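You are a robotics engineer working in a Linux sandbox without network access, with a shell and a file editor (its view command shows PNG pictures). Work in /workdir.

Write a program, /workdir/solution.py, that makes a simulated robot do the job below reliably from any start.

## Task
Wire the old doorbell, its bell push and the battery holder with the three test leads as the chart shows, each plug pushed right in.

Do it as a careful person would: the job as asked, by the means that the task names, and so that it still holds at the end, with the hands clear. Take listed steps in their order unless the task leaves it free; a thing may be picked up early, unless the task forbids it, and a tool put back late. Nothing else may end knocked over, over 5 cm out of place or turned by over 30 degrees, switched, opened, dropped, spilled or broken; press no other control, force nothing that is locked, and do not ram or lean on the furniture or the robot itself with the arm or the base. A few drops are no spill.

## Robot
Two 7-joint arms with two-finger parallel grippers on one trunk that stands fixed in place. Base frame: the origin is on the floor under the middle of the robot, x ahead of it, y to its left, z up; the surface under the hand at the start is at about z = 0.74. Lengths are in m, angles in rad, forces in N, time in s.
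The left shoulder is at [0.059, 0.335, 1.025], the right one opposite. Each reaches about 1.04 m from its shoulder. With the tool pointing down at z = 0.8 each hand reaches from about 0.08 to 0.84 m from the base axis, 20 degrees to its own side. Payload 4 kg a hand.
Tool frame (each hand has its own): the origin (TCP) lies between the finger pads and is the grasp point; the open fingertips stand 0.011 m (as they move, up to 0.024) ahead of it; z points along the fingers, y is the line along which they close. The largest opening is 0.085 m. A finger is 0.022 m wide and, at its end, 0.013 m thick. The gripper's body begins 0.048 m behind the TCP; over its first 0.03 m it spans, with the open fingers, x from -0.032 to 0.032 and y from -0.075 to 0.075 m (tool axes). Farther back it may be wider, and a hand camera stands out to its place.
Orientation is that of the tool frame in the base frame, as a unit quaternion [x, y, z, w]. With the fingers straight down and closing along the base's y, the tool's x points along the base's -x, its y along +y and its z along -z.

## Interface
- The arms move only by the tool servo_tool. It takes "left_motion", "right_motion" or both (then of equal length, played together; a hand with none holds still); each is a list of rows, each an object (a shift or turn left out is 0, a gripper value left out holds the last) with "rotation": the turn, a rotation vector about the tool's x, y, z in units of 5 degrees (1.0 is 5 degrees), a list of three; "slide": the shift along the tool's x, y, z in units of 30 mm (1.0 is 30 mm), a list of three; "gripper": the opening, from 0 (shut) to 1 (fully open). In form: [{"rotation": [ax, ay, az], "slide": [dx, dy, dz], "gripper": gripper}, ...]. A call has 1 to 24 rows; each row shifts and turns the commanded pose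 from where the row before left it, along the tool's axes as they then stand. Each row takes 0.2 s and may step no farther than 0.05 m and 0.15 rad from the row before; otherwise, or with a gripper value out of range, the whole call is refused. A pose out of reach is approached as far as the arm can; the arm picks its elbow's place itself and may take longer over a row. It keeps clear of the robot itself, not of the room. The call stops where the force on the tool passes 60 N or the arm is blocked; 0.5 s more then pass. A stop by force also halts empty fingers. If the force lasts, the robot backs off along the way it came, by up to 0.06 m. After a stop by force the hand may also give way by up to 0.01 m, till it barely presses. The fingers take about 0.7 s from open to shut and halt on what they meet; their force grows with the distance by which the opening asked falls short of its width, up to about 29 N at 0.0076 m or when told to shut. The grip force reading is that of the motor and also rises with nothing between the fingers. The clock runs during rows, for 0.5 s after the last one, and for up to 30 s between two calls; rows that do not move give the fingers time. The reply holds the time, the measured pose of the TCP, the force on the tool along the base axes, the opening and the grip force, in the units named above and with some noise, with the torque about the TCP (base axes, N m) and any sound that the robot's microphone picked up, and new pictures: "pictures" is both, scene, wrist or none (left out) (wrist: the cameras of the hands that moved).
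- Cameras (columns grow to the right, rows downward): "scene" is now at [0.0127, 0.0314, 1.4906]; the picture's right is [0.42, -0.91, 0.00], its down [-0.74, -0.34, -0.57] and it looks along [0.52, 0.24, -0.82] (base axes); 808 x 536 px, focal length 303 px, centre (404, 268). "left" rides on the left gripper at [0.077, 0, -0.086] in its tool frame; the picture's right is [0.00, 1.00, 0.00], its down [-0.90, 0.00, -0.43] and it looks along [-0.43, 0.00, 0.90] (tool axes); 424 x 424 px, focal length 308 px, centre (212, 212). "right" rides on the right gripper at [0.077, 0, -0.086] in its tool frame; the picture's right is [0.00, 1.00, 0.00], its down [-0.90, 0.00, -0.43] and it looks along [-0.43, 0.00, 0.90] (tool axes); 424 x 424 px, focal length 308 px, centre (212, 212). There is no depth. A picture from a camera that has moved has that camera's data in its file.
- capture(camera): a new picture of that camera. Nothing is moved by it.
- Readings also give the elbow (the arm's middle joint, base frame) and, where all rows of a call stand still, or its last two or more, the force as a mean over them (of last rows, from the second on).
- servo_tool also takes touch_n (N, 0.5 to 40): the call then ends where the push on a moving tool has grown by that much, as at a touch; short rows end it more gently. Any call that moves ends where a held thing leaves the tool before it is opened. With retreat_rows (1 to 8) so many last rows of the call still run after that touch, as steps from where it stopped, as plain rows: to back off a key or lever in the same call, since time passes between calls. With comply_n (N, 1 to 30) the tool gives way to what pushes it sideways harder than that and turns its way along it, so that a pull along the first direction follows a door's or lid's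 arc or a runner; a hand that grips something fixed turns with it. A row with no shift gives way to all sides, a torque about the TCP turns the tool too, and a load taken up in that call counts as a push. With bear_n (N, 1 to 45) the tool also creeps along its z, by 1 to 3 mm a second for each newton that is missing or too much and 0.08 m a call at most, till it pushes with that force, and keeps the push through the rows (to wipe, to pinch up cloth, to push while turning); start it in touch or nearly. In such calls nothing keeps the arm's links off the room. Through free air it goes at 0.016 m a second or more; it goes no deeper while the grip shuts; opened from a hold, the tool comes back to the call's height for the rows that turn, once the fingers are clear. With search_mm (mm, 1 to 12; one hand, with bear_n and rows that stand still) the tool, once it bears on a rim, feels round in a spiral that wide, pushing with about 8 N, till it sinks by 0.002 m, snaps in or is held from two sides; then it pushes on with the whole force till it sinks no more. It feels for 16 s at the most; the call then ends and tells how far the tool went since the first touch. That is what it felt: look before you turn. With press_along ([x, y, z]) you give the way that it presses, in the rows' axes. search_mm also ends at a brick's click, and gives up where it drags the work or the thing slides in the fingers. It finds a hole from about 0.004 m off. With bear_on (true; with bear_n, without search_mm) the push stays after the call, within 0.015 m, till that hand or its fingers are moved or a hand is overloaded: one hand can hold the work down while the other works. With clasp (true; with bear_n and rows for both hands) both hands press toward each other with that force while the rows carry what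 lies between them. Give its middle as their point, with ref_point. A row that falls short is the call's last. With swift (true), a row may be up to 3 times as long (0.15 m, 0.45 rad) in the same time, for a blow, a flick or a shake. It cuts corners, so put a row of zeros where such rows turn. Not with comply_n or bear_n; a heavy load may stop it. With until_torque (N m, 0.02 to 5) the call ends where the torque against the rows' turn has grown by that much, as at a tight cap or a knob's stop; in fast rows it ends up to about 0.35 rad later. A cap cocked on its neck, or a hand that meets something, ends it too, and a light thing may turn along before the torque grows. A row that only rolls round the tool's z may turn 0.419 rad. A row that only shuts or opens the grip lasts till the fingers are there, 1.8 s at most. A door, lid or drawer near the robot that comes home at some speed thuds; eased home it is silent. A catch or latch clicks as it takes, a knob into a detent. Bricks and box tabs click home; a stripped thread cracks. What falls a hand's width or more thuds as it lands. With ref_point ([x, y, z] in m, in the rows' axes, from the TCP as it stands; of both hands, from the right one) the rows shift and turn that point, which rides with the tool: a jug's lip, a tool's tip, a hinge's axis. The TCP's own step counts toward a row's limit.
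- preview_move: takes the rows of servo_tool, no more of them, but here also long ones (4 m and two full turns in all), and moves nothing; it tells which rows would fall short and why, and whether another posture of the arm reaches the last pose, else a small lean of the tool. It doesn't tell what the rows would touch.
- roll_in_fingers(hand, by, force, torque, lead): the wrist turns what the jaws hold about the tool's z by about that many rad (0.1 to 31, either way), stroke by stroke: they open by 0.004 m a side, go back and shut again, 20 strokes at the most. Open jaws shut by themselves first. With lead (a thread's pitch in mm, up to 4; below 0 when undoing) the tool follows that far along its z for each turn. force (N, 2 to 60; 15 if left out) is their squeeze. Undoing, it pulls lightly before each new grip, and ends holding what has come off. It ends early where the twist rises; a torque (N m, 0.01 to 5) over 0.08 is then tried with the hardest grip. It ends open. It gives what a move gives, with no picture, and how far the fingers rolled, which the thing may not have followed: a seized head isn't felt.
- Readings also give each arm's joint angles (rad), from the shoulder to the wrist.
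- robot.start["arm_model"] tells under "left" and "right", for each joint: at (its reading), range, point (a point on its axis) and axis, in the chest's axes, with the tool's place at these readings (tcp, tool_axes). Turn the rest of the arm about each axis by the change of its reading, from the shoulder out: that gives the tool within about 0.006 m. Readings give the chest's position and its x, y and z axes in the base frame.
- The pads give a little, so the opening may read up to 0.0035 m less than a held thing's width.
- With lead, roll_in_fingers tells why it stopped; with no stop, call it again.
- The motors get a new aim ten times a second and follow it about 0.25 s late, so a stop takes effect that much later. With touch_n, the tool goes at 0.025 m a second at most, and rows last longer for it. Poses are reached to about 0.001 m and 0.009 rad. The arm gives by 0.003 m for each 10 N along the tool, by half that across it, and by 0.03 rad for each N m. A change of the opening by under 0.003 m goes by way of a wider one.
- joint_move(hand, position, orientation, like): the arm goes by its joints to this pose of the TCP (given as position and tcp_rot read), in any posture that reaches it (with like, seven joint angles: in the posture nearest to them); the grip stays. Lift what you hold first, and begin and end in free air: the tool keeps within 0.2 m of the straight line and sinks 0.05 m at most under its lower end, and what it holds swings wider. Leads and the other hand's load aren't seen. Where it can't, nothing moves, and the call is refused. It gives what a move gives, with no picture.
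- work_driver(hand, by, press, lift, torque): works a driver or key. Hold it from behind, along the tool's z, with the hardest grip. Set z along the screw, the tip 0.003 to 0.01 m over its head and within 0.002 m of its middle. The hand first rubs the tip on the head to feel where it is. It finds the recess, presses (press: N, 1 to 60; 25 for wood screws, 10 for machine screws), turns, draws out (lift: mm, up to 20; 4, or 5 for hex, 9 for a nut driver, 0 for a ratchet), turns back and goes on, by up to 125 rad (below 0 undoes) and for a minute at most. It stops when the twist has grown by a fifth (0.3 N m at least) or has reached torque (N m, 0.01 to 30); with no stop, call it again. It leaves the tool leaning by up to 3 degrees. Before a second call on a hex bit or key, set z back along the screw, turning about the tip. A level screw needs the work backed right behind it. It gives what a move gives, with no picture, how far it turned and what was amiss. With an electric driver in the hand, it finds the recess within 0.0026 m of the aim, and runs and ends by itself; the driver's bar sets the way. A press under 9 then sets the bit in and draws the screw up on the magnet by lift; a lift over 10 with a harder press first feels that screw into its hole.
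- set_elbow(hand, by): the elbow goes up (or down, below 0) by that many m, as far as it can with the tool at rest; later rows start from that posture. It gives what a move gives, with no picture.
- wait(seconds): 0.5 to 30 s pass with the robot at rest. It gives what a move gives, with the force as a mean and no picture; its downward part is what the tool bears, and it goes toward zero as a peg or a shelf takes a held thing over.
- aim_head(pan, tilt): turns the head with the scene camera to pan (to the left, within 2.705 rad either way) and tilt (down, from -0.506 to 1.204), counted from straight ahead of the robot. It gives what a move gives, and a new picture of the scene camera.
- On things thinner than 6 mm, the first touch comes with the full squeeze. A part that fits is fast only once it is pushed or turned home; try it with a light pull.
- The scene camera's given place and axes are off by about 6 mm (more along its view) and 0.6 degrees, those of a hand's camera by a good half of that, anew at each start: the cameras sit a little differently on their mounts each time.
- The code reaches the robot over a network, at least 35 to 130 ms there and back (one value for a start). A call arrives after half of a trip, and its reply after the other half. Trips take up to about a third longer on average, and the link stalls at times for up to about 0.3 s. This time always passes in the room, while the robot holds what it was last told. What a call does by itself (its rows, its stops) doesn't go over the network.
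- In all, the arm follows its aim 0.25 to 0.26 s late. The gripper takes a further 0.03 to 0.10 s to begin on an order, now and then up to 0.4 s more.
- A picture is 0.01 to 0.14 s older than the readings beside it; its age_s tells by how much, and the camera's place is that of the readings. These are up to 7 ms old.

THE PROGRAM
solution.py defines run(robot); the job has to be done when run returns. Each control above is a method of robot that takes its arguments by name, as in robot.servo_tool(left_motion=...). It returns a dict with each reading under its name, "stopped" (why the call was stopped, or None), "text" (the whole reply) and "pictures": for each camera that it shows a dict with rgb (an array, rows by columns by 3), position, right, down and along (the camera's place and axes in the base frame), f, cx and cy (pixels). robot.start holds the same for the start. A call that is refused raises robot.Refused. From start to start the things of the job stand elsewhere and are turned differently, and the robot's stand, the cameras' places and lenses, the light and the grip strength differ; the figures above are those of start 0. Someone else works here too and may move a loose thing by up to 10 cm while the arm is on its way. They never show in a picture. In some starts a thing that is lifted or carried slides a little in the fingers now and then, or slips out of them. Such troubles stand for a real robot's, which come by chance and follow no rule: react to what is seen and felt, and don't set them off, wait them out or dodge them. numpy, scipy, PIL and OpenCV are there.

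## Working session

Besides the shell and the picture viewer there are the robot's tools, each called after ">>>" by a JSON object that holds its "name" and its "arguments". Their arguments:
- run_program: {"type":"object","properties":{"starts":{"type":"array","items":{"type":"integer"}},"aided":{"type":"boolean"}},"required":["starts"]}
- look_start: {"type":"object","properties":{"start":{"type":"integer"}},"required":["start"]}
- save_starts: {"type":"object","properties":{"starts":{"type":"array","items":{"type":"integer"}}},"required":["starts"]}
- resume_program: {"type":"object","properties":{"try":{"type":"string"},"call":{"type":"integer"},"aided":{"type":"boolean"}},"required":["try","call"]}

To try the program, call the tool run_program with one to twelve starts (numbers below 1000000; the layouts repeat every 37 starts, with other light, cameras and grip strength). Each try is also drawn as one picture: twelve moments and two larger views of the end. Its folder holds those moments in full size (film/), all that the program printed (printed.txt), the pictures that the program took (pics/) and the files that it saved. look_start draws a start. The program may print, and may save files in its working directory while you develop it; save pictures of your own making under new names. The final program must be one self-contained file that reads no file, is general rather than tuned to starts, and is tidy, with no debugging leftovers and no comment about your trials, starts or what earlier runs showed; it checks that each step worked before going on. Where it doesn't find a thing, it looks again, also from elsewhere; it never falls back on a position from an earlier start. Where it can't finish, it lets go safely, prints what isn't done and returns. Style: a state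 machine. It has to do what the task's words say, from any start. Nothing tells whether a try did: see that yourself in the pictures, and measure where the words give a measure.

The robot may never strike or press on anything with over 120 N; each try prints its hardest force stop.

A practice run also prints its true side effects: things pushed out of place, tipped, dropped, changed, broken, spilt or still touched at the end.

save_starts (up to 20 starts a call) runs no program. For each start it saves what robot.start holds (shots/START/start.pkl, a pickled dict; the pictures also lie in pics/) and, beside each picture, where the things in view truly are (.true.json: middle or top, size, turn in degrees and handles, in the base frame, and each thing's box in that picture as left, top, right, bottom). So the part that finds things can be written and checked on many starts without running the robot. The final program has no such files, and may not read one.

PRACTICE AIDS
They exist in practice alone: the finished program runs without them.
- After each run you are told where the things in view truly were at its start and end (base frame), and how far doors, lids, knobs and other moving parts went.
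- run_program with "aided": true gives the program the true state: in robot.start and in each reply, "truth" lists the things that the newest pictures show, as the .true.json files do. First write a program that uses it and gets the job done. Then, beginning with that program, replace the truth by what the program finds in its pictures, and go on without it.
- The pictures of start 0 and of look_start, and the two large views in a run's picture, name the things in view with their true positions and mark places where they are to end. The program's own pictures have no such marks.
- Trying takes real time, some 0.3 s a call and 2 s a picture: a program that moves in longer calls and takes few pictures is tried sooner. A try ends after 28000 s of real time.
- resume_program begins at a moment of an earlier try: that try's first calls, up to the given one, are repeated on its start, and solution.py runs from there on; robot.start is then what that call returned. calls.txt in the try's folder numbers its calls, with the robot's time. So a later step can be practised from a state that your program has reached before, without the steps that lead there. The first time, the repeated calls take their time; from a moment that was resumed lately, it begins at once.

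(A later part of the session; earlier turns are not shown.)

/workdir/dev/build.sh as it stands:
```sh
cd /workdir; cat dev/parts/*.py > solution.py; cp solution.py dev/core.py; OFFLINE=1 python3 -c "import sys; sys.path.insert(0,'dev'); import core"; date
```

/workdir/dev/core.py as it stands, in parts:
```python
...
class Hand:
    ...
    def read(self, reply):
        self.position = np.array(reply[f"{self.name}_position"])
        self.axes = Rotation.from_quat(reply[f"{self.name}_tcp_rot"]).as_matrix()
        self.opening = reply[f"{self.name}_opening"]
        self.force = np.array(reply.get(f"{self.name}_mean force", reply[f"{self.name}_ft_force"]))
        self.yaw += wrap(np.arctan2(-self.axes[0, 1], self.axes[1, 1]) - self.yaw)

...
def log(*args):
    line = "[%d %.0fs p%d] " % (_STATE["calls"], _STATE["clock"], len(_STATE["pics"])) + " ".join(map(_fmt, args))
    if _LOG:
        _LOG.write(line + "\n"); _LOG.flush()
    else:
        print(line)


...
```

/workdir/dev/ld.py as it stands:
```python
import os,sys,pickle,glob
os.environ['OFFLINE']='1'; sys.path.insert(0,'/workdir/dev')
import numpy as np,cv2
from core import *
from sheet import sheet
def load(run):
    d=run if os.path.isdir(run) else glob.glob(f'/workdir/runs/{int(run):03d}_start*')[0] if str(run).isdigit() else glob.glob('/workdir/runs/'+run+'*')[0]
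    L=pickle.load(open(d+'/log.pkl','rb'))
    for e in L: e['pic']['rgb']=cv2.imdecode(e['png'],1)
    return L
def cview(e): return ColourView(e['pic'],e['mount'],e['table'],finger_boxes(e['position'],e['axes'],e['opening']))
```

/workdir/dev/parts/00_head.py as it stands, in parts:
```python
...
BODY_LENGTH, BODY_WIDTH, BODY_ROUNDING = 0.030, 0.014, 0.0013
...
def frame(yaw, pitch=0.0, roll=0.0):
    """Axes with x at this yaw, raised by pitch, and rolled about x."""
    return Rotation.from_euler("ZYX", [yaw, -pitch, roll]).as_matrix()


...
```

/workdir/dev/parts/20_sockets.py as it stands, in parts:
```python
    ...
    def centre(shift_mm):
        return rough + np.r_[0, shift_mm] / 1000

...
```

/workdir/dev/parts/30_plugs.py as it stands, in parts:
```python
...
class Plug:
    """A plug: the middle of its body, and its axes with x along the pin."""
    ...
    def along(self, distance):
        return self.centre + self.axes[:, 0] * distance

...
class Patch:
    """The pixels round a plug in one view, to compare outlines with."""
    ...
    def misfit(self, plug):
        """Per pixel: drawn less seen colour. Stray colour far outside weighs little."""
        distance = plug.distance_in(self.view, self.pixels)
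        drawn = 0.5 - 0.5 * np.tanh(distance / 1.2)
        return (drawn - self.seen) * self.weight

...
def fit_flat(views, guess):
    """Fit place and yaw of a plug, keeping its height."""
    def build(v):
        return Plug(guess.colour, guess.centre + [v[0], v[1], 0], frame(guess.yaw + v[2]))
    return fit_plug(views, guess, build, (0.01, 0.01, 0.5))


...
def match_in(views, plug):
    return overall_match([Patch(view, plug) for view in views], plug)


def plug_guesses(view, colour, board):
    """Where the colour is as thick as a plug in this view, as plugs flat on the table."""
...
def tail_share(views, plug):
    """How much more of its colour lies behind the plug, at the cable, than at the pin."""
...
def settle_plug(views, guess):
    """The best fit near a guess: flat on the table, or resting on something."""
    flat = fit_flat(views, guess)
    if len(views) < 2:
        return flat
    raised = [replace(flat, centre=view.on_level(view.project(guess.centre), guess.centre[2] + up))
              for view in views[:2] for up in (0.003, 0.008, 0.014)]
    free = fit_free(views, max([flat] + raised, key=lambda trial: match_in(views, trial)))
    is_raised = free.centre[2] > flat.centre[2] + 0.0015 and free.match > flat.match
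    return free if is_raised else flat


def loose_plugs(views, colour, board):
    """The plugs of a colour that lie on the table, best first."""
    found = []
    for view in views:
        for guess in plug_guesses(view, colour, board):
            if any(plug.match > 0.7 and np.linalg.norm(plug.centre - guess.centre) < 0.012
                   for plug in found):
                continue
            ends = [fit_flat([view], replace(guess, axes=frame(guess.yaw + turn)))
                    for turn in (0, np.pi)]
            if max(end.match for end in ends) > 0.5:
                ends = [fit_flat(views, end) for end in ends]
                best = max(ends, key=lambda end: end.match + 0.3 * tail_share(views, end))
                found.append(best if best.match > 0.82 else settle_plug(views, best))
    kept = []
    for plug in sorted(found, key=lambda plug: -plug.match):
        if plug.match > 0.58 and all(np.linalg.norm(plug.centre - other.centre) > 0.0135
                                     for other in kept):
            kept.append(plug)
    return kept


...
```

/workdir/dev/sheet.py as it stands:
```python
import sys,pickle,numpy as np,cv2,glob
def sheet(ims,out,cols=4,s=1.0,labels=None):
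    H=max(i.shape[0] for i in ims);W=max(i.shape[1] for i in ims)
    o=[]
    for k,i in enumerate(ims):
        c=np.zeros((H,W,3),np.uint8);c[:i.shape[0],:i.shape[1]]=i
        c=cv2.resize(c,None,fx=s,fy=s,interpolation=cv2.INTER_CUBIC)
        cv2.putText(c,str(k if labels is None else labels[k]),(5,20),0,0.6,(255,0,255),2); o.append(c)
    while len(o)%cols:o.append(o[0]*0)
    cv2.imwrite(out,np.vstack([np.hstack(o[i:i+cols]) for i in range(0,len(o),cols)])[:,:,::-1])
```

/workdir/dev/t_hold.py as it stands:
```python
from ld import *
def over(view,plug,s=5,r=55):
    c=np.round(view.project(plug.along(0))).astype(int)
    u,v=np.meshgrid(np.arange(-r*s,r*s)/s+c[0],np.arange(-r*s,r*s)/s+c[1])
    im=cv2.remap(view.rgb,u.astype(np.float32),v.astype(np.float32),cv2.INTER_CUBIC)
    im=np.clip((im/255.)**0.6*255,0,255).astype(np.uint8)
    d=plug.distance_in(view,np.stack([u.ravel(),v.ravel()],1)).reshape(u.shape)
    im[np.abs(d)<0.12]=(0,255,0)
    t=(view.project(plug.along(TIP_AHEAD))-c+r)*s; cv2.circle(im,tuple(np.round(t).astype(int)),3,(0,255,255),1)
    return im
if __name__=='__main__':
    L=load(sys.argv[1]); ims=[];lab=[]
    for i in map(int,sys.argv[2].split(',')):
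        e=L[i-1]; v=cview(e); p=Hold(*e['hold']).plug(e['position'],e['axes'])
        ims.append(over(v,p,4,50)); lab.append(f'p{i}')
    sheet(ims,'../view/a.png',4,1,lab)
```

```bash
                    + Clutter(views, plug.colour, own).volume_in(swept(grip, TUG_OPENING)) / 100)
            drag, spot_cost = self.best_drag(plug, point)
            for hand in self.hands:
                grip = replace(grip, yaw=hand.side * 0.9 + wrap(2 * (yaw - hand.side * 0.9)) / 2)
                end = grip.shifted(drag + UP * 0.003)
                stretch = max(hand.stretch(grip), hand.stretch(end))
                if stretch < MAX_STRETCH and self.clearance(grip, TUG_OPENING, plug) > 0.001:
                    options.append((cost + spot_cost + stretch, len(options), hand, grip, end))
        return [option[2:] for option in sorted(options) if option[0] < np.inf]

    def best_drag(self, plug, point):
        """The drag of this point of the cable that leaves the trailing plug best off, and its cost."""
        options = []
        for length, angle in grid((0.04, 0.07, 0.10, 0.13), np.radians(np.arange(0, 360, 20))):
            drag = heading(angle) * length
            trailing = (plug.centre - point - drag) * [1, 1, 0]
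            pulled = np.linalg.norm(trailing) - np.linalg.norm((plug.centre - point)[:2])
            if pulled > 0.03 and self.board.local(point + drag)[0] > -TABLE_DEPTH + 0.015:
                spot = Plug(plug.colour, plug.centre - unit(trailing) * pulled, frame(bearing(trailing)))
                options.append((self.spot_cost(spot) + 5 * length + 0.4 * abs(spot.yaw),
                                len(options), drag))
        cost, _, drag = min(options, default=(np.inf, 0, np.zeros(3)))
        return drag, cost


def swept(grip, opening):
    """The room that the fingers pass through on their way down and as they shut."""
    half, tip = opening / 2 + 0.0135, tip_reach(opening)
    return Box(grip.position, grip.axes, (-0.011, -half, tip - 0.04), (0.011, half, tip - 0.001))
E
cat > 50_job.py <<'E'


# ---------------------------------------------------------------- the job

MAX_ERRANDS = 36
# Where the pin is tried, in turn, from where its socket is thought to be: (left, up) in mm.
FEELERS = np.array([(0, 0), (0, 1.6), (0, -1.6), (1.3, 0.5), (-1.3, 0.5), (0, 3.4), (0, -3.4)]) / 1000
# Where the two hands hover to see the table: beyond the devices' fronts, middle, half their distance.
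STATIONS = ((-0.14, 0, 0.19), (-0.25, 0, 0.30), (-0.07, 0.1, 0.18), (-0.07, -0.1, 0.18))


class State(Enum):
    FIND_DEVICES = auto()
    CALIBRATE = auto()
    SURVEY = auto()
    CHOOSE = auto()
    LOOK = auto()
    GRIP = auto()
    CARRY = auto()
    ALIGN = auto()
    PUSH = auto()
    RELEASE = auto()
    SET_DOWN = auto()
    TUG = auto()
    WITHDRAW = auto()
    INSPECT = auto()
    REGRIP = auto()
    FINISH = auto()
    END = auto()


class Job:
    """The state machine: each state's method does one step, checks it and names the next."""

    def __init__(self, robot):
        self.arms = Arms(robot)
        self.board = self.bench = None
        self.errand = None           # what a hand is about
        self.target = None           # the (plug, socket) to be drawn out by its cable
        self.hold = None             # how the plug sits in that hand
        self.first_hold = self.first_sight = None
        self.misses = 0
        self.tries = Counter()       # by (what, socket)
        self.hindered = set()        # sockets whose plug could not be gripped as it lies

    def run(self):
        state = State.FIND_DEVICES
        while state is not State.END:
            state = getattr(self, state.name.lower())()

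    # -- finding the devices

    def find_devices(self):
        pairs = []
        for x, y in ((0.51, 0.0), (0.47, 0.07), (0.47, -0.07), (0.56, 0.0)):
            self.arms.travel({hand: [Pose(np.array([x, y + hand.side * 0.16, 0.95]), 0.0, 0.45)]
                              for hand in self.arms.hands}, settle=1)
            for hand in self.arms.hands:
                pairs += socket_pairs(View(self.arms.picture(hand)))
            middles = device_row(pairs)
            if middles is not None:
                across = unit(middles[0] - middles[2])
                self.board = Board(np.array([middle + side * across * SOCKET_SPACING / 2
                                             for middle in middles for side in (1, -1)]))
                return State.CALIBRATE
        print("The sockets of the three devices were not found.")
        return State.FINISH

    def calibrate(self):
        """Each camera sees four sockets from several sides; mounts and sockets are fitted."""
        board, sightings = self.board, []
        for hand in self.arms.hands:
            own = (0, 1, 2, 3) if hand.side > 0 else (5, 4, 3, 2)
            other = self.arms.other(hand)
            for seen, yaw, tilt, distance in ((own[:2], 45, 25, 0.18), (own[:2], 5, 40, 0.16),
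                                              (own, 0, 10, 0.26), (own[2:], -22, 25, 0.18)):
                pose = looking_at(board.sockets[list(seen)].mean(0),
                                  board.yaw + hand.side * np.radians(yaw), np.radians(tilt), distance)
                self.arms.travel({hand: [pose], other: [other.rest]}, settle=3)
                picture = self.arms.picture(hand)
                for k in seen:
                    pixel = ring_pixel(View(picture), board.sockets[k], 0.022)
                    if pixel is not None:
                        sightings.append((hand.name, picture, k, pixel))
                if len(seen) == 4:
                    hand.table_colour = np.median(picture["rgb"][:150].reshape(-1, 3), axis=0)
            self.arms.move(hand, hand.aim.shifted(UP * 0.04))
        sockets, mounts, errors = adjust(sightings, board.sockets)
        log("calibration", sockets[[0, 5]], (sockets[:, 2] * 1000).round(1), len(errors), errors.max())
        self.board = Board(sockets)
        self.bench = Bench(self.board, self.arms.hands)
        for hand in self.arms.hands:
            hand.mount = mounts[hand.name]
        return State.SURVEY

    # -- finding the plugs

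    def views_from(self, station):
        ahead, middle, apart = station
        self.arms.travel({hand: [Pose(self.board.place(ahead, middle + hand.side * apart, 0.27),
                                      self.board.yaw + hand.side * 0.1)]
                          for hand in self.arms.hands}, settle=2,
                         opening=dict.fromkeys(self.arms.hands, FULL_OPENING))
        return [self.arms.view(hand) for hand in self.arms.hands]

    def survey(self):
        bench = self.bench
        wanted = Counter(CHART[k] for k in range(6) if k not in bench.seated)
        if not wanted:
            return State.INSPECT
        bench.views, found = [], {}
        for station in STATIONS:
            bench.views += map(bench.table_view, self.views_from(station))
            found.update({colour: loose_plugs(bench.views, colour, self.board)[:count]
                          for colour, count in wanted.items() if len(found.get(colour, ())) < count})
            if all(len(found[colour]) == count for colour, count in wanted.items()):
                break
        bench.loose = sum(found.values(), [])
        log("survey", bench.loose)
        return State.CHOOSE

    # -- choosing what to do next

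    def take_on(self, errands):
        """Make the first of the errands that an arm can follow the present one."""
        self.errand = next((errand for errand in errands[:6]
                            if self.arms.in_reach(errand.hand, self.bench.path(errand))), None)
        return self.errand is not None

    def take_on_parking(self, plug, k):
        return any(self.take_on(self.bench.errands(plug, k, spot))
                   for spot in islice(self.bench.parking_spots(plug, k), 3))

    def attempt(self, what, k, limit):
        """Count an attempt, unless there have been too many."""
        self.tries[what, k] += 1
        log("  attempt", what, k, self.tries[what, k])
        return self.tries[what, k] <= limit

    def choose(self):
        bench = self.bench
        if not self.attempt("errand", None, MAX_ERRANDS):
            return State.FINISH
        options = []
        for plug, k in sum(map(bench.next_plugs, COLOURS), []):
            errands = bench.errands(plug, k)
            awkward = k in self.hindered or not errands or bench.trapped(plug.colour, plug.centre)
            rank = bench.rank(plug, k) + 1.7 * awkward + 0.5 * self.tries["seat", k]
            options.append((rank, k, plug, errands))
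        log("options", [(round(o[0], 2), o[1], len(o[3])) for o in sorted(options, key=lambda o: o[:2])])
        for _, k, plug, errands in sorted(options, key=lambda option: option[:2]):
            for other, j in bench.in_the_way(plug.colour):
                if self.attempt("clear", j, 2) and self.take_on_parking(other, j):
                    return State.LOOK
            self.target = plug, k
            caught = k in self.hindered or bench.trapped(plug.colour, plug.centre)
            if caught and self.tries["tug", k] <= self.tries["seat", k] and self.attempt("tug", k, 4):
                return State.TUG
            if self.take_on(errands) and self.attempt("seat", k, 6):
                return State.LOOK
            if self.attempt("park", k, 3) and self.take_on_parking(plug, k):
                return State.LOOK
            if self.attempt("tug", k, 4):
                return State.TUG
        return State.INSPECT

    # -- picking a plug up

    def look(self):
        """Measure the plug from close by, and place the pads clear of other leads."""
        errand, hand, bench = self.errand, self.errand.hand, self.bench
        log("errand", errand.plug, errand.k, hand.name, np.degrees(errand.tilt), errand.shift, errand.spot)
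        other, views = self.arms.other(hand), []
        for stage in range(2):
            self.arms.travel({hand: [errand.looks[stage]], other: [other.rest]}, settle=2,
                             opening={hand: LOOK_OPENING})
            views.append(bench.table_view(self.arms.view(hand)))
            plug = fit_flat(views, errand.plug)
            if plug.match < 0.6 or np.linalg.norm(plug.centre - errand.plug.centre) > 0.012:
                log("look failed", plug)
                return State.WITHDRAW
            errand.plug = replace(plug, axes=frame(plug.yaw, errand.plug.pitch))
        centre = np.r_[errand.plug.centre[:2], self.board.table_z + BODY_WIDTH / 2]
        errand.plug = settle_plug(views + bench.views[:2], replace(errand.plug, centre=centre))
        self.errand, hindrance = bench.best_grip(errand, views + bench.views)
        log("look", errand.plug, "hindrance", hindrance, self.errand.shift, self.errand.lift, self.errand.covered)
        if hindrance == np.inf or (hindrance > 120 and errand.k not in self.hindered):
            self.hindered.add(errand.k)
            return State.WITHDRAW
        return State.GRIP

    def come_down(self, hand, approach, grip, opening):
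        """Lower the open fingers to a grip; gives by how much they stay short of it."""
        self.arms.move(hand, approach, step=0.015, opening=opening, settle=1)
        self.arms.home_in(hand, approach, lambda: approach.position - hand.position, 0.0013)
        self.arms.move(hand, grip.shifted(-grip.axes[:, 2] * 0.016), step=0.005, touch_n=3.0) \
            and self.arms.move(hand, grip, step=0.002, touch_n=3.0)
        return (grip.position - hand.position) @ grip.axes[:, 2]

    def grip(self):
        errand, hand = self.errand, self.errand.hand
        short = self.come_down(hand, errand.approach, errand.grip, GRIP_OPENING)
        if short + errand.lift < 0.009:
            self.arms.grip(hand, 0.0)
        log("gripped", short * 1000, hand.opening)
        if abs(hand.opening - BODY_WIDTH) > 0.0012:
            self.hindered.add(errand.k)
            self.arms.grip(hand, GRIP_OPENING)
            return State.WITHDRAW
        self.take_hold()
        return State.CARRY

    def take_hold(self):
        self.hold = self.first_hold = Hold.of(self.errand.plug, self.errand.hand)
        self.first_sight, _ = self.sight_of_hold()
        self.misses = 0

    def holding(self):
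        return abs(self.errand.hand.opening - BODY_WIDTH) < 0.0015

    def sight_of_hold(self):
        """How far the plug looks to have slid from its first hold, and the match of that."""
        hand, first = self.errand.hand, self.first_hold
        views = [self.arms.view(hand)]
        slides = grid(np.arange(-3, 4) * 0.004, (0, 0.006), (0, -0.25, 0.25))
        start = max(slides, key=lambda slide: match_in(views, first.slid(*slide).plug(hand))
                    - 3 * np.linalg.norm(slide * [1, 1, 0.02]))
        plug = fit_plug(views, first.slid(*start).plug(hand),
                        lambda slide: first.slid(*(start + slide)).plug(hand), (0.003, 0.003, 0.08))
        seen = Hold.of(plug, hand)
        slide = np.r_[(seen.centre - first.centre)[::2], seen.level_tilt - first.level_tilt]
        log("sight", slide * [1000, 1000, 57.3], plug.match)
        return slide, plug.match

    def carry(self):
        errand, hand = self.errand, self.errand.hand
        arrived = self.arms.move(hand, *self.bench.route(errand, self.hold, hand.aim),
                                 step=0.02, touch_n=8.0)
        log("carried", arrived, hand.force, hand.opening)
        self.hindered.clear()
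        if not self.holding():
            self.arms.grip(hand, GRIP_OPENING)
            return State.WITHDRAW
        return State.ALIGN if arrived and errand.spot is None else State.SET_DOWN

    # -- plugging it in

    def tip_place(self):
        """Where the held pin's tip is from its socket: (into it, to the left, up)."""
        tip, k = self.hold.plug(self.errand.hand).along(TIP_AHEAD), self.errand.k
        return (tip - self.board.sockets[k]) @ frame(self.board.socket_yaw(k))

    def align(self):
        """See whether the plug has slid in the fingers, and set its pin before the hole."""
        hand, k = self.errand.hand, self.errand.k
        sight, match = self.sight_of_hold()
        slide = sight - self.first_sight
        if np.linalg.norm(slide / [0.0018, 0.0022, 0.07]) > 1:
            self.hold = self.first_hold.slid(*slide)
            log("slid", slide * [1000, 1000, 57.3])
        if match < 0.6 or not self.hold.fit_to_push or self.misses == len(FEELERS):
            self.arms.move(hand, hand.aim.shifted(-heading(hand.aim.yaw) * 0.02))
            return State.SET_DOWN
        axes, offset = frame(self.board.socket_yaw(k)), np.r_[0, FEELERS[self.misses]]
        far, near = (self.at_socket(self.hold, k, depth).shifted(axes @ offset)
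                     for depth in (-0.01, -0.004))
        self.arms.move(hand, far, near, step=0.005, settle=1)
        self.arms.home_in(hand, near, lambda: axes @ (offset - self.tip_place() * [0, 1, 1]), 0.0006)
        log("aligned", self.tip_place() * 1000)
        return State.PUSH

    def push(self):
        """Enter the pin; if it is in the hole, push on till the plug snaps home."""
        hand, k = self.errand.hand, self.errand.k
        inward, snaps = heading(self.board.socket_yaw(k)), self.arms.snaps
        if self.tip_place()[0] < 0.002:
            self.arms.slide(hand, inward * (0.007 - self.tip_place()[0]), 8, settle=2)
            log("entered", self.tip_place() * 1000, hand.force)
            if self.tip_place()[0] < 0.0035 or -hand.force @ inward > 8.5:
                return self.missed()
        self.arms.slide(hand, inward * (PIN_LENGTH + 0.0065 - self.tip_place()[0]), 14, settle=2)
        for _ in range(4):
            log("pushed", self.tip_place() * 1000, hand.force, self.arms.snaps - snaps)
            if self.arms.snaps > snaps or -hand.force @ inward > 28 or not self.holding():
                break
            self.arms.slide(hand, inward * 0.003, 3, settle=2)
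        if self.arms.snaps == snaps and self.tip_place()[0] < 0.006:
            return self.missed()
        return State.RELEASE

    def missed(self):
        hand, k = self.errand.hand, self.errand.k
        self.misses += 1
        self.arms.move(hand, self.at_socket(self.hold, k, -0.012), step=0.006, settle=1)
        if self.holding():
            return State.ALIGN
        self.arms.grip(hand, GRIP_OPENING)
        return State.WITHDRAW

    def gap_of(self, k, views):
        """How far the plug stands out of socket k in these views; None if there is none."""
        home = self.bench.home_plug(k)
        plug = fit_along(views, home)
        gap = (home.centre - plug.centre) @ home.axes[:, 0]
        log("seat", k, gap * 1000, plug.match)
        return gap if plug.match > 0.65 else None

    def release(self):
        """Take the push off, let go, and see that the plug sits right in."""
        hand, k = self.errand.hand, self.errand.k
        inward = heading(self.board.socket_yaw(k))
        self.arms.slide(hand, hand.position - hand.aim.position + inward * 0.001, 2, settle=1)
        self.arms.grip(hand, GRIP_OPENING + 0.004)
        clear = hand.aim.shifted(-hand.aim.axes[:, 2] * 0.025)
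        self.arms.move(hand, clear, clear.shifted(UP * 0.04), step=0.015, settle=2)
        return self.judge(k, [self.arms.view(hand)], State.WITHDRAW)

    def judge(self, k, views, otherwise):
        """Note whether socket k has its plug; one that stands out is pushed again."""
        gap = self.gap_of(k, views)
        self.bench.seated.discard(k)
        if gap is not None and gap < 0.002:
            self.bench.seated.add(k)
        elif gap is not None and self.attempt("push", k, 3):
            home = self.bench.home_plug(k)
            hand = self.arms.left if k < 3 else self.arms.right
            self.errand = Errand(replace(home, centre=home.along(-gap)), k, hand, TILTS[2], -0.002)
            return State.REGRIP
        return otherwise

    def regrip(self):
        """Take hold of a plug that is not right in."""
        errand, hand = self.errand, self.errand.hand
        other = self.arms.other(hand)
        self.arms.rise(self.board.table_z + 0.17)
        self.arms.move(other, other.rest)
        self.arms.move(hand, errand.looks[0])
        if self.come_down(hand, errand.approach, errand.grip, GRIP_OPENING + 0.003) < 0.006:
            self.arms.grip(hand, 0.0)
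        if not self.holding():
            self.arms.grip(hand, GRIP_OPENING)
            return State.WITHDRAW
        self.take_hold()
        return State.PUSH

    # -- moving a plug to a better place

    def set_down(self):
        hand, board = self.errand.hand, self.board
        ahead, left, height = board.local(self.hold.plug(hand).centre)
        spot = board.place(min(ahead, -0.085), left, BODY_WIDTH / 2)
        low = self.hold.pose_for(spot, hand.yaw)
        self.arms.move(hand, low.shifted(UP * (height - BODY_WIDTH / 2)), step=0.01, touch_n=8.0)
        self.arms.move(hand, low, step=0.003, touch_n=3.0)
        self.arms.grip(hand, GRIP_OPENING + 0.004)
        return State.WITHDRAW

    def tug(self):
        """Draw a plug that cannot be gripped into the open, by its cable."""
        (plug, k), bench = self.target, self.bench
        views = bench.views[:2] + [bench.table_view(view)
                                   for view in self.views_from((-0.27, 0.0, 0.2))]
        for hand, grip, end in bench.tugs(plug, views)[:6]:
            approach, other = grip.shifted(UP * 0.045), self.arms.other(hand)
            high = grip.shifted(UP * 0.13)
            if not self.arms.in_reach(hand, [high, grip, end]):
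                continue
            self.arms.travel({hand: [high], other: [other.rest]}, opening={hand: TUG_OPENING})
            short = self.come_down(hand, approach, grip, TUG_OPENING)
            self.arms.grip(hand, 0.0)
            log("tug", plug, hand.name, grip.position, np.degrees(grip.yaw), end.position, short * 1000, hand.opening)
            if 0.001 < hand.opening < 0.0065:
                self.arms.move(hand, hand.aim.shifted(UP * 0.003), end, step=0.01, touch_n=7.0)
                self.hindered.discard(k)
            self.arms.grip(hand, TUG_OPENING)
            break
        return State.WITHDRAW

    def withdraw(self):
        """Lift the empty hands clear, before the table is looked over anew."""
        self.hold = None
        self.arms.rise(self.board.table_z + 0.15)
        return State.SURVEY

    # -- the end

    def inspect(self):
        """Look at each device from close by: are its plugs right in?"""
        bench, board = self.bench, self.board
        if not self.attempt("inspect", None, 6):
            return State.FINISH
        for hand, sockets in ((self.arms.left, (0, 1)), (self.arms.left, (2, 3)),
                              (self.arms.right, (4, 5))):
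            other = self.arms.other(hand)
            middle = np.mean([bench.home_plug(k).centre for k in sockets], axis=0)
            self.arms.rise(board.table_z + 0.15)
            self.arms.travel({hand: [looking_at(middle, board.yaw, TILTS[0], 0.2)],
                              other: [other.rest]}, opening={hand: FULL_OPENING}, settle=2)
            views = [self.arms.view(hand)]
            for k in sockets:
                if self.judge(k, views, None):
                    return State.REGRIP
        return State.FINISH if len(bench.seated) == 6 else State.WITHDRAW

    def finish(self):
        self.arms.rise(TABLE_Z + 0.15)
        self.arms.travel({hand: [hand.rest] for hand in self.arms.hands})
        seated = self.bench.seated if self.bench else ()
        missing = [TERMINALS[k] for k in range(6) if k not in seated]
        print("Not plugged in: " + ", ".join(missing) if missing else "All six plugs are in.")
        return State.END


def run(robot):
    Job(robot).run()
E
python3 - <<'E'
p='00_head.py';s=open(p).read()
s=s.replace("from itertools import combinations, product","from itertools import combinations, islice, product")
open(p,'w').write(s)
p='30_plugs.py';s=open(p).read()
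s=s.replace("@dataclass\nclass Plug:","@dataclass(eq=False)\nclass Plug:")
open(p,'w').write(s)
p='40_arms.py';s=open(p).read()
s=s.replace('''    def home_in(self''','''    def rise(self, z):
        """Lift each hand that is lower straight up to this height."""
        for hand in self.hands:
            if hand.position[2] < z - 0.01:
                hand.aim_here()
                self.move(hand, hand.aim.shifted(UP * (z - hand.position[2])), step=0.03)

    def home_in(self''')
open(p,'w').write(s)
p='90_debug.py';s=open(p).read()
s=s.replace("seated=set(job.seated),","seated=set(job.bench.seated) if job.bench else set(), loose=[(q.colour, q.centre, q.axes) for q in job.bench.loose] if job.bench else [],")
s=s.replace("job.errand.socket","job.errand.k")
s=s.replace('''        log("  !", reply.get("stopped"), reply.get("heard"), [l for l in reply["text"].split("\\n") if not l.startswith(("left_", "right_", "chest", "head", "clock", "left joints", "right joints"))])''','''        if reply.get("stopped") or reply.get("heard") != "snap":
            log("  !", str(reply.get("stopped"))[:90], reply.get("heard"))''')
open(p,'w').write(s)
E
cd /workdir; sh dev/build.sh; cat > dev/t_plan.py <<'E'
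from ld import *
import time
L=load(11)
st=pickle.load(open('../shots/3/start.pkl','rb'))
hands=(Hand('left',st),Hand('right',st))
h=Hold('red',np.zeros(3),np.eye(3)*[-1,1,-1]); print('slid',h.level_tilt,h.slid(0,0,0.1).level_tilt)
def bench_at(i,n=2):
    e=L[i-1]; B=Board(e['sockets']); b=Bench(B,hands); b.seated=e['seated']
    b.views=[b.table_view(cview(x)) for x in L[i-1:i-1+n]]
    t=time.time()
    b.loose=sum([loose_plugs(b.views,c,B) for c in COLOURS],[]); log(b.loose,time.time()-t)
    return b
for i,looks in ((11,None),(18,(20,21)),(32,(34,35)),(66,(70,))):
    b=bench_at(i)
    print('over',lies_over(b.views,'red','blue'))
    t=time.time()
    for p,k in sum(map(b.next_plugs,COLOURS),[]):
        E=b.errands(p,k); log(p,k,b.rank(p,k),len(E),E and (E[0].hand.name,np.degrees(E[0].tilt),E[0].shift),[q for q in b.in_the_way(p.colour)],b.trapped(p.colour,p.centre))
        if looks and L[looks[0]-1]['socket']==k:
            V=[b.table_view(cview(L[j-1])) for j in looks]
            e=E[0] if E else Errand(p,k,hands[0],0.25,0); e.plug=settle_plug(V+b.views,p); e2,hd=b.best_grip(e,V+b.views); log('   grip',e.plug,hd,e2.shift,e2.lift,e2.covered)
            log('   tugs',[(h.name,b.board.local(g.position),np.degrees(g.yaw),en.position-g.position) for h,g,en in b.tugs(p,V+b.views)[:2]])
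        if i==11 and k==1: log('   park',list(islice(b.parking_spots(p,k),2)))
    print(time.time()-t)
E
cd dev; python3 t_plan.py
```

```text
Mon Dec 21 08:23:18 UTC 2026
slid -0.0 0.09999999999999999
[0 0s p0] [<r 0.6181 0.0322 0.7465 y6 p0 m0.88> <r 0.6531 -0.0808 0.7465 y8 p0 m0.87> <b 0.6728 0.2266 0.7465 y-1 p-0 m0.90> <b 0.6702 0.1064 0.7465 y-1 p-0 m0.86> <y 0.6489 -0.1364 0.7465 y-7 p-0 m0.84> <y 0.6785 0.3438 0.7465 y-2 p-0 m0.84>] 4.756
over 0.0
[0 0s p0] <r 0.6181 0.0322 0.7465 y6 p0 m0.88> 1 2.3 8 [left 14 -0.001] [[<b 0.6702 0.1064 0.7465 y-1 p-0 m0.86> 4]] False
[0 0s p0]    park [<r 0.5890 0.0322 0.7465 y6 p0 m0.00> <r 0.6091 0.0622 0.7465 y6 p0 m0.00>]
[0 0s p0] <r 0.6531 -0.0808 0.7465 y8 p0 m0.87> 2 6.3 10 [right 26 -0.001] [[<b 0.6702 0.1064 0.7465 y-1 p-0 m0.86> 4]] False
[0 0s p0] <b 0.6728 0.2266 0.7465 y-1 p-0 m0.90> 3 6.3 6 [left 20 -0.001] [[<y 0.6489 -0.1364 0.7465 y-7 p-0 m0.84> 5]] False
[0 0s p0] <b 0.6702 0.1064 0.7465 y-1 p-0 m0.86> 4 2.3 7 [right 32 -0.001] [[<y 0.6489 -0.1364 0.7465 y-7 p-0 m0.84> 5]] False
[0 0s p0] <y 0.6785 0.3438 0.7465 y-2 p-0 m0.84> 0 1.176 6 [left 14 -0.001] [] False
[0 0s p0] <y 0.6489 -0.1364 0.7465 y-7 p-0 m0.84> 5 1.343 7 [right 14 -0.001] [] False
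0.7360529899597168
[0 0s p0] [<r 0.6183 0.0322 0.7465 y6 p0 m0.91> <r 0.6530 -0.0811 0.7465 y8 p0 m0.88> <b 0.6066 0.0571 0.7502 y57 p2 m0.89> <y 0.6785 0.3434 0.7465 y-2 p-0 m0.83> <y 0.6381 -0.1366 0.7465 y-173 p-0 m0.69>] 7.577
over -1.5
[0 0s p0] <r 0.6183 0.0322 0.7465 y6 p0 m0.91> 1 2.3 0 [] [[<b 0.6066 0.0571 0.7502 y57 p2 m0.89> 3]] False
[0 0s p0] <r 0.6530 -0.0811 0.7465 y8 p0 m0.88> 2 6.3 10 [right 26 -0.001] [[<b 0.6066 0.0571 0.7502 y57 p2 m0.89> 3]] False
[0 0s p0] <b 0.6066 0.0571 0.7502 y57 p2 m0.89> 3 0 0 [] [] False
[0 0s p0]    grip <b 0.6058 0.0567 0.7502 y56 p0 m0.87> inf 0 0 False
[0 0s p0]    tugs [[right [-0.1619 -0.0389 0.0248] -104.5 [-0.0996 0.0836 0.003]] [left [-0.1619 -0.0389 0.0248] 75.47 [-0.0996 0.0836 0.003]]]
[0 0s p0] <y 0.6785 0.3434 0.7465 y-2 p-0 m0.83> 0 1.177 6 [left 14 -0.001] [] False
[0 0s p0] <y 0.6381 -0.1366 0.7465 y-173 p-0 m0.69> 5 1.343 0 [] [] False
3.0456979274749756
[0 0s p0] [<r 0.6271 -0.0067 0.7465 y-48 p-0 m0.85> <y 0.6776 0.3432 0.7465 y-2 p-0 m0.83> <y 0.6401 -0.1364 0.7465 y-173 p-0 m0.68>] 2.501
over -1.0
[0 0s p0] <r 0.6271 -0.0067 0.7465 y-48 p-0 m0.85> 2 0 11 [left 14 -0.001] [] True
[0 0s p0]    grip <r 0.6273 -0.0065 0.7465 y-47 p-0 m0.86> 93.8 -0.013 0 True
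[0 0s p0]    tugs [[left [-0.1192 0.0057 0.0243] 137.5 [-0.094 -0.0342 0.003]] [right [-0.1192 0.0057 0.0243] -42.47 [-0.094 -0.0342 0.003]]]
[0 0s p0] <y 0.6776 0.3432 0.7465 y-2 p-0 m0.83> 0 1.177 6 [left 14 -0.001] [] False
[0 0s p0] <y 0.6401 -0.1364 0.7465 y-173 p-0 m0.68> 5 1.343 0 [] [] True
1.8305792808532715
[0 0s p0] [] 0.08679
over 0.0
2.8133392333984375e-05
```

```bash
cd /workdir/dev && cat > t_x.py <<'E'
from ld import *
from t_hold import over
L=load(11)
y=Plug('yellow',np.array([0.6489,-0.1372,0.747]),frame(np.radians(-6)))
b=Plug('blue',np.array([0.6063,0.0576,0.747]),frame(np.radians(56)))
ims=[over(cview(L[i-1]),y,5,36) for i in (12,19,33,67,69,70)]+[over(cview(L[i-1]),b,5,36) for i in (18,19,20)]+[over(cview(L[20]),b,3,60)]
sheet(ims,'../view/a.png',5,0.85)
for i in (12,19,33,67,69,70):
    v=cview(L[i-1]); log(i,fit_flat([v],y),tail_share([v],y))
E
python3 t_x.py
```

```text
[0 0s p0] 12 <y 0.6486 -0.1364 0.7470 y-7 p-0 m0.84> 0.42370528
[0 0s p0] 19 <y 0.6475 -0.1361 0.7470 y-4 p-0 m0.67> 0.384784
[0 0s p0] 33 <y 0.6483 -0.1361 0.7470 y-4 p-0 m0.65> 0.1873983
[0 0s p0] 67 <y 0.6460 -0.1373 0.7470 y-5 p-0 m0.42> 0.33709005
[0 0s p0] 69 <y 0.6479 -0.1382 0.7470 y-7 p-0 m0.81> 0.5452183
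[0 0s p0] 70 <y 0.6484 -0.1373 0.7470 y-6 p-0 m0.61> 0.2761423
```

View /workdir/view/a.png

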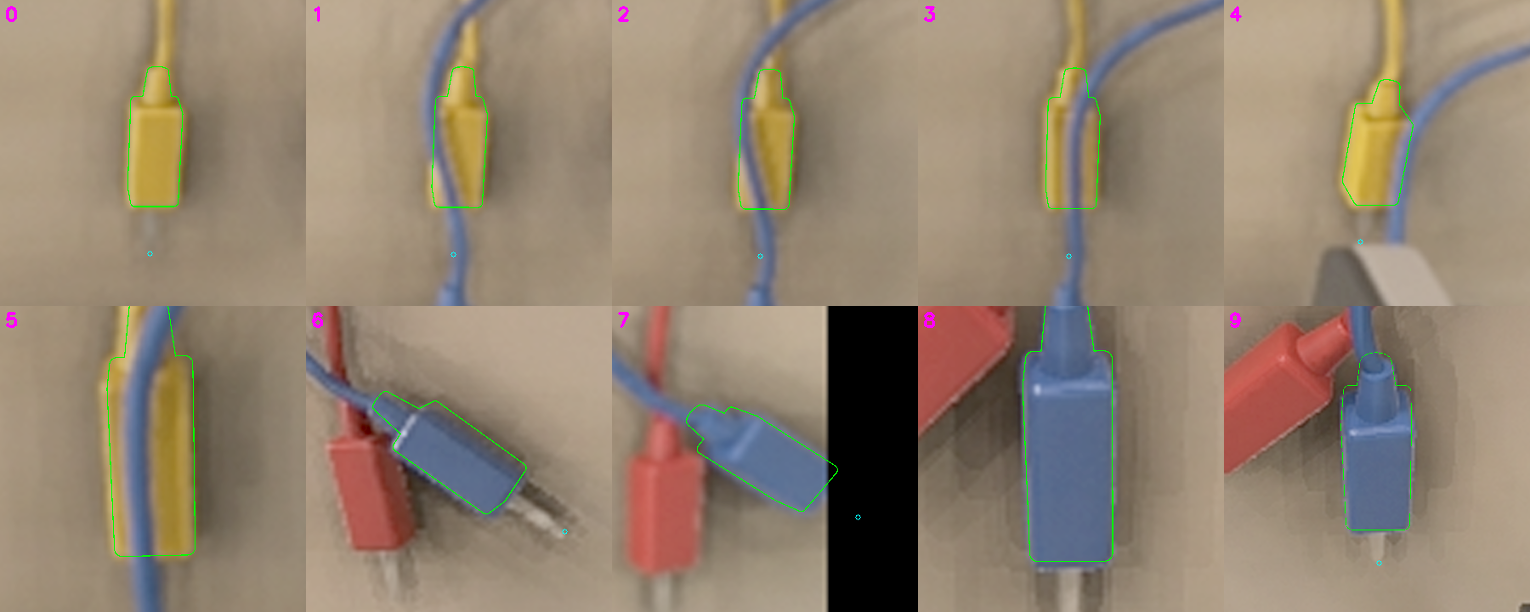

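```bash
cd /workdir/dev/parts && python3 - <<'E'
p='30_plugs.py';s=open(p).read()
a=s.index('def loose_plugs');b=s.index('    kept = []')
s=s[:a]+'''def oriented(views, view, guess):
    """The plug near a guess made in one view, with its pin at the right end; or None."""
    patch, ends = Patch(view, guess), []
    for turn in (0, np.pi):
        trials = [Plug(guess.colour, guess.along(shift), frame(guess.yaw + turn))
                  for shift in np.arange(-3, 4) * 0.003]
        ends.append(fit_flat([view], min(trials, key=lambda t: np.sum(patch.misfit(t) ** 2))))
    if max(end.match for end in ends) < 0.5:
        return None
    return max((fit_flat(views, end) for end in ends),
               key=lambda end: end.match + 0.4 * tail_share(views, end))


def loose_plugs(views, colour, board, known):
    """The plugs of a colour that lie on the table, best first; `known` are those last seen."""
    found = []

    def is_found(guess):
        return any(np.linalg.norm(plug.centre - guess.centre) < 0.012 for plug in found)

    for plug in known:
        if plug.colour == colour and match_in(views, plug) > 0.4:
            again = fit_flat(views, replace(plug, centre=board.on_table(plug.centre)))
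            if again.match > 0.6 and np.linalg.norm(again.centre - plug.centre) < 0.004:
                found.append(again)
    for view in views:
        for guess in plug_guesses(view, colour, board):
            plug = None if is_found(guess) else oriented(views, view, guess)
            if plug is not None:
                plug = plug if plug.match > 0.82 else settle_plug(views, plug)
                found += [plug] * (plug.match > 0.58)
'''+s[b:]
s=s.replace('''        if plug.match > 0.58 and all(np.linalg.norm(plug.centre - other.centre) > 0.0135
                                     for other in kept):''','''        if all(np.linalg.norm(plug.centre - other.centre) > 0.0135 for other in kept):''')
s=s.replace('''    is_raised = free.centre[2] > flat.centre[2] + 0.0015 and free.match > flat.match''','''    is_raised = free.centre[2] > flat.centre[2] + 0.0015 and free.match > flat.match + 0.01''')
open(p,'w').write(s)
p='20_sockets.py';s=open(p).read()
s+='''
    def on_table(self, point):
        """The middle of a plug that lies flat on the table under this point."""
        return np.r_[point[:2], self.table_z + BODY_WIDTH / 2]
'''
open(p,'w').write(s)
p='50_job.py';s=open(p).read()
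s=s.replace('''            found.update({colour: loose_plugs(bench.views, colour, self.board)[:count]
                          for colour, count in wanted.items() if len(found.get(colour, ())) < count})
''','''            for colour, count in wanted.items():
                if len(found.get(colour, ())) < count:
                    found[colour] = loose_plugs(bench.views, colour, self.board, bench.loose)[:count]
''')
s=s.replace("centre = np.r_[errand.plug.centre[:2], self.board.table_z + BODY_WIDTH / 2]","centre = self.board.on_table(errand.plug.centre)")
open(p,'w').write(s)
E
cd /workdir; sh dev/build.sh; cd dev; sed -i 's/loose_plugs(b.views,c,B)/loose_plugs(b.views,c,B,[])/' t_plan.py; python3 t_plan.py | grep -E "^\[0 0s p0\] \["
```

```text
[0 0s p0] [<r 0.6181 0.0322 0.7465 y6 p0 m0.88> <r 0.6531 -0.0808 0.7465 y8 p0 m0.87> <b 0.6728 0.2266 0.7465 y-1 p-0 m0.90> <b 0.6702 0.1064 0.7465 y-1 p-0 m0.86> <y 0.6489 -0.1364 0.7465 y-7 p-0 m0.84> <y 0.6785 0.3438 0.7465 y-2 p-0 m0.84>] 4.42
[0 0s p0] [<r 0.6183 0.0322 0.7465 y6 p0 m0.91> <r 0.6530 -0.0811 0.7465 y8 p0 m0.88> <b 0.6066 0.0571 0.7502 y57 p2 m0.89> <y 0.6785 0.3434 0.7465 y-2 p-0 m0.83> <y 0.6476 -0.1360 0.7465 y-4 p-0 m0.67>] 5.771
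[0 0s p0] [<r 0.6271 -0.0067 0.7465 y-48 p-0 m0.85> <y 0.6776 0.3432 0.7465 y-2 p-0 m0.83> <y 0.6401 -0.1364 0.7465 y-173 p-0 m0.68>] 2.593
[0 0s p0] [] 0.1247
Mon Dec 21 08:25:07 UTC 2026
```

>>> {"name": "run_program", "arguments": {"starts": [3,13,20,22]}}

```text
start 3: the program crashed; ended at 62 s after 37 calls; force stops 0; side effects: yellow lead a is still touched; picture: runs/013_start3/film.png
truly, at the start (base frame, m): red test lead middle [0.553, -0.039, 0.743]; red test plug middle [0.627, 0.033, 0.747], turned -84.0 degrees; red test plug middle [0.663, -0.08, 0.747], turned -82.0 degrees; blue test lead middle [0.588, 0.168, 0.743]; blue test plug middle [0.682, 0.226, 0.747], turned -91.0 degrees; blue test plug middle [0.679, 0.106, 0.747], turned -91.0 degrees; yellow test lead middle [0.529, 0.111, 0.742]; yellow test plug middle [0.688, 0.343, 0.747], turned -93.0 degrees; yellow test plug middle [0.658, -0.139, 0.747], turned -97.0 degrees
truly, at the end (base frame, m): red test lead middle [0.553, -0.039, 0.743]; red test plug middle [0.627, 0.033, 0.747], turned -84.0 degrees; red test plug middle [0.663, -0.08, 0.747], turned -82.0 degrees; blue test lead middle [0.588, 0.168, 0.743]; blue test plug middle [0.682, 0.226, 0.747], turned -91.0 degrees; blue test plug middle [0.679, 0.106, 0.747], turned -91.0 degrees; yellow test lead middle [0.516, 0.087, 0.746]; yellow test plug middle [0.679, 0.238, 0.775], turned -90.0 degrees; yellow test plug middle [0.659, -0.139, 0.747], turned -95.0 degrees; wiring chart middle [0.948, 0.117, 0.873], turned -78.0 degrees; roll of cloth tape middle [1.02, 0.48, 0.764], turned -80.0 degrees
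Traceback (most recent call last):
  File "solution.py", line 1624, in run
    _run(robot)
    ~~~~^^^^^^^
  File "solution.py", line 1553, in run
    Job(robot).run()
    ~~~~~~~~~~~~~~^^
  File "solution.py", line 1186, in run
    state = getattr(self, state.name.lower())()
  File "solution.py", line 1614, in g
    return f(self)
  File "solution.py", line 1403, in align
    far, near = (self.at_socket(self.hold, k, depth).shifted(axes @ offset)
    ^^^^^^^^^
  File "solution.py", line 1403, in <genexpr>
    far, near = (self.at_socket(self.hold, k, depth).shifted(axes @ offset)
                 ^^^^^^^^^^^^^^
AttributeError: 'Job' object has no attribute 'at_socket'

start 13: the program crashed; ended at 58 s after 36 calls; force stops 0; side effects: yellow lead a is still touched; picture: runs/013_start13/film.png
truly, at the start (base frame, m): red test lead middle [0.577, -0.072, 0.743]; red test plug middle [0.687, -0.06, 0.747], turned -117.0 degrees; red test plug middle [0.633, -0.167, 0.747], turned -117.0 degrees; blue test lead middle [0.503, 0.153, 0.743]; blue test plug middle [0.599, 0.208, 0.747], turned -94.0 degrees; blue test plug middle [0.592, 0.088, 0.747], turned -93.0 degrees; yellow test lead middle [0.469, 0.088, 0.742]; yellow test plug middle [0.66, 0.289, 0.747], turned -104.0 degrees; yellow test plug middle [0.54, -0.181, 0.747], turned -104.0 degrees
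truly, at the end (base frame, m): red test lead middle [0.577, -0.072, 0.743]; red test plug middle [0.687, -0.06, 0.747], turned -117.0 degrees; red test plug middle [0.633, -0.167, 0.747], turned -117.0 degrees; blue test lead middle [0.503, 0.153, 0.743]; blue test plug middle [0.599, 0.208, 0.747], turned -94.0 degrees; blue test plug middle [0.592, 0.088, 0.747], turned -93.0 degrees; yellow test lead middle [0.471, 0.075, 0.746]; yellow test plug middle [0.68, 0.237, 0.775], turned -91.0 degrees; yellow test plug middle [0.54, -0.181, 0.747], turned -104.0 degrees; wiring chart middle [0.962, 0.11, 0.873], turned -89.0 degrees; roll of cloth tape middle [1.02, 0.48, 0.764], turned -80.0 degrees
Traceback (most recent call last):
  File "solution.py", line 1624, in run
    _run(robot)
    ~~~~^^^^^^^
  File "solution.py", line 1553, in run
    Job(robot).run()
    ~~~~~~~~~~~~~~^^
  File "solution.py", line 1186, in run
    state = getattr(self, state.name.lower())()
  File "solution.py", line 1614, in g
    return f(self)
  File "solution.py", line 1403, in align
    far, near = (self.at_socket(self.hold, k, depth).shifted(axes @ offset)
    ^^^^^^^^^
  File "solution.py", line 1403, in <genexpr>
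    far, near = (self.at_socket(self.hold, k, depth).shifted(axes @ offset)
                 ^^^^^^^^^^^^^^
AttributeError: 'Job' object has no attribute 'at_socket'

start 20: the program crashed; ended at 62 s after 37 calls; force stops 0; side effects: yellow lead b is still touched; picture: runs/013_start20/film.png
truly, at the start (base frame, m): red test lead middle [0.414, -0.093, 0.744]; red test plug middle [0.468, 0.008, 0.747], turned -60.0 degrees; red test plug middle [0.522, -0.1, 0.747], turned -59.0 degrees; blue test lead middle [0.469, 0.167, 0.743]; blue test plug middle [0.564, 0.222, 0.747], turned -93.0 degrees; blue test plug middle [0.558, 0.102, 0.747], turned -93.0 degrees; yellow test lead middle [0.443, 0.045, 0.742]; yellow test plug middle [0.562, 0.294, 0.747], turned -87.0 degrees; yellow test plug middle [0.59, -0.19, 0.747], turned -88.0 degrees
truly, at the end (base frame, m): red test lead middle [0.413, -0.09, 0.745]; red test plug middle [0.468, 0.008, 0.747], turned -60.0 degrees; red test plug middle [0.522, -0.1, 0.747], turned -61.0 degrees; blue test lead middle [0.469, 0.167, 0.743]; blue test plug middle [0.564, 0.222, 0.747], turned -93.0 degrees; blue test plug middle [0.558, 0.102, 0.747], turned -93.0 degrees; yellow test lead middle [0.439, 0.051, 0.746]; yellow test plug middle [0.562, 0.294, 0.747], turned -87.0 degrees; yellow test plug middle [0.579, -0.148, 0.777], turned -90.0 degrees; wiring chart middle [0.876, -0.028, 0.873], turned -89.0 degrees
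Traceback (most recent call last):
  File "solution.py", line 1624, in run
    _run(robot)
    ~~~~^^^^^^^
  File "solution.py", line 1553, in run
    Job(robot).run()
    ~~~~~~~~~~~~~~^^
  File "solution.py", line 1186, in run
    state = getattr(self, state.name.lower())()
  File "solution.py", line 1614, in g
    return f(self)
  File "solution.py", line 1403, in align
    far, near = (self.at_socket(self.hold, k, depth).shifted(axes @ offset)
    ^^^^^^^^^
  File "solution.py", line 1403, in <genexpr>
    far, near = (self.at_socket(self.hold, k, depth).shifted(axes @ offset)
                 ^^^^^^^^^^^^^^
AttributeError: 'Job' object has no attribute 'at_socket'

start 22: the program crashed; ended at 59 s after 36 calls; force stops 0; side effects: yellow lead b is still touched; picture: runs/013_start22/film.png
truly, at the start (base frame, m): red test lead middle [0.457, -0.095, 0.743]; red test plug middle [0.564, -0.066, 0.747], turned -108.0 degrees; red test plug middle [0.528, -0.181, 0.747], turned -108.0 degrees; blue test lead middle [0.464, 0.083, 0.743]; blue test plug middle [0.555, 0.144, 0.747], turned -89.0 degrees; blue test plug middle [0.557, 0.024, 0.747], turned -89.0 degrees; yellow test lead middle [0.351, -0.035, 0.742]; yellow test plug middle [0.472, 0.214, 0.747], turned -87.0 degrees; yellow test plug middle [0.498, -0.27, 0.747], turned -87.0 degrees
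truly, at the end (base frame, m): red test lead middle [0.457, -0.095, 0.743]; red test plug middle [0.564, -0.066, 0.747], turned -108.0 degrees; red test plug middle [0.528, -0.181, 0.747], turned -108.0 degrees; blue test lead middle [0.464, 0.083, 0.743]; blue test plug middle [0.555, 0.144, 0.747], turned -89.0 degrees; blue test plug middle [0.557, 0.024, 0.747], turned -89.0 degrees; yellow test lead middle [0.376, -0.021, 0.745]; yellow test plug middle [0.472, 0.214, 0.747], turned -87.0 degrees; yellow test plug middle [0.58, -0.197, 0.775], turned -90.0 degrees; wiring chart middle [0.869, 0.101, 0.873], turned -100.0 degrees
Traceback (most recent call last):
  File "solution.py", line 1624, in run
    _run(robot)
    ~~~~^^^^^^^
  File "solution.py", line 1553, in run
    Job(robot).run()
    ~~~~~~~~~~~~~~^^
  File "solution.py", line 1186, in run
    state = getattr(self, state.name.lower())()
  File "solution.py", line 1614, in g
    return f(self)
  File "solution.py", line 1403, in align
    far, near = (self.at_socket(self.hold, k, depth).shifted(axes @ offset)
    ^^^^^^^^^
  File "solution.py", line 1403, in <genexpr>
    far, near = (self.at_socket(self.hold, k, depth).shifted(axes @ offset)
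                 ^^^^^^^^^^^^^^
AttributeError: 'Job' object has no attribute 'at_socket'
```

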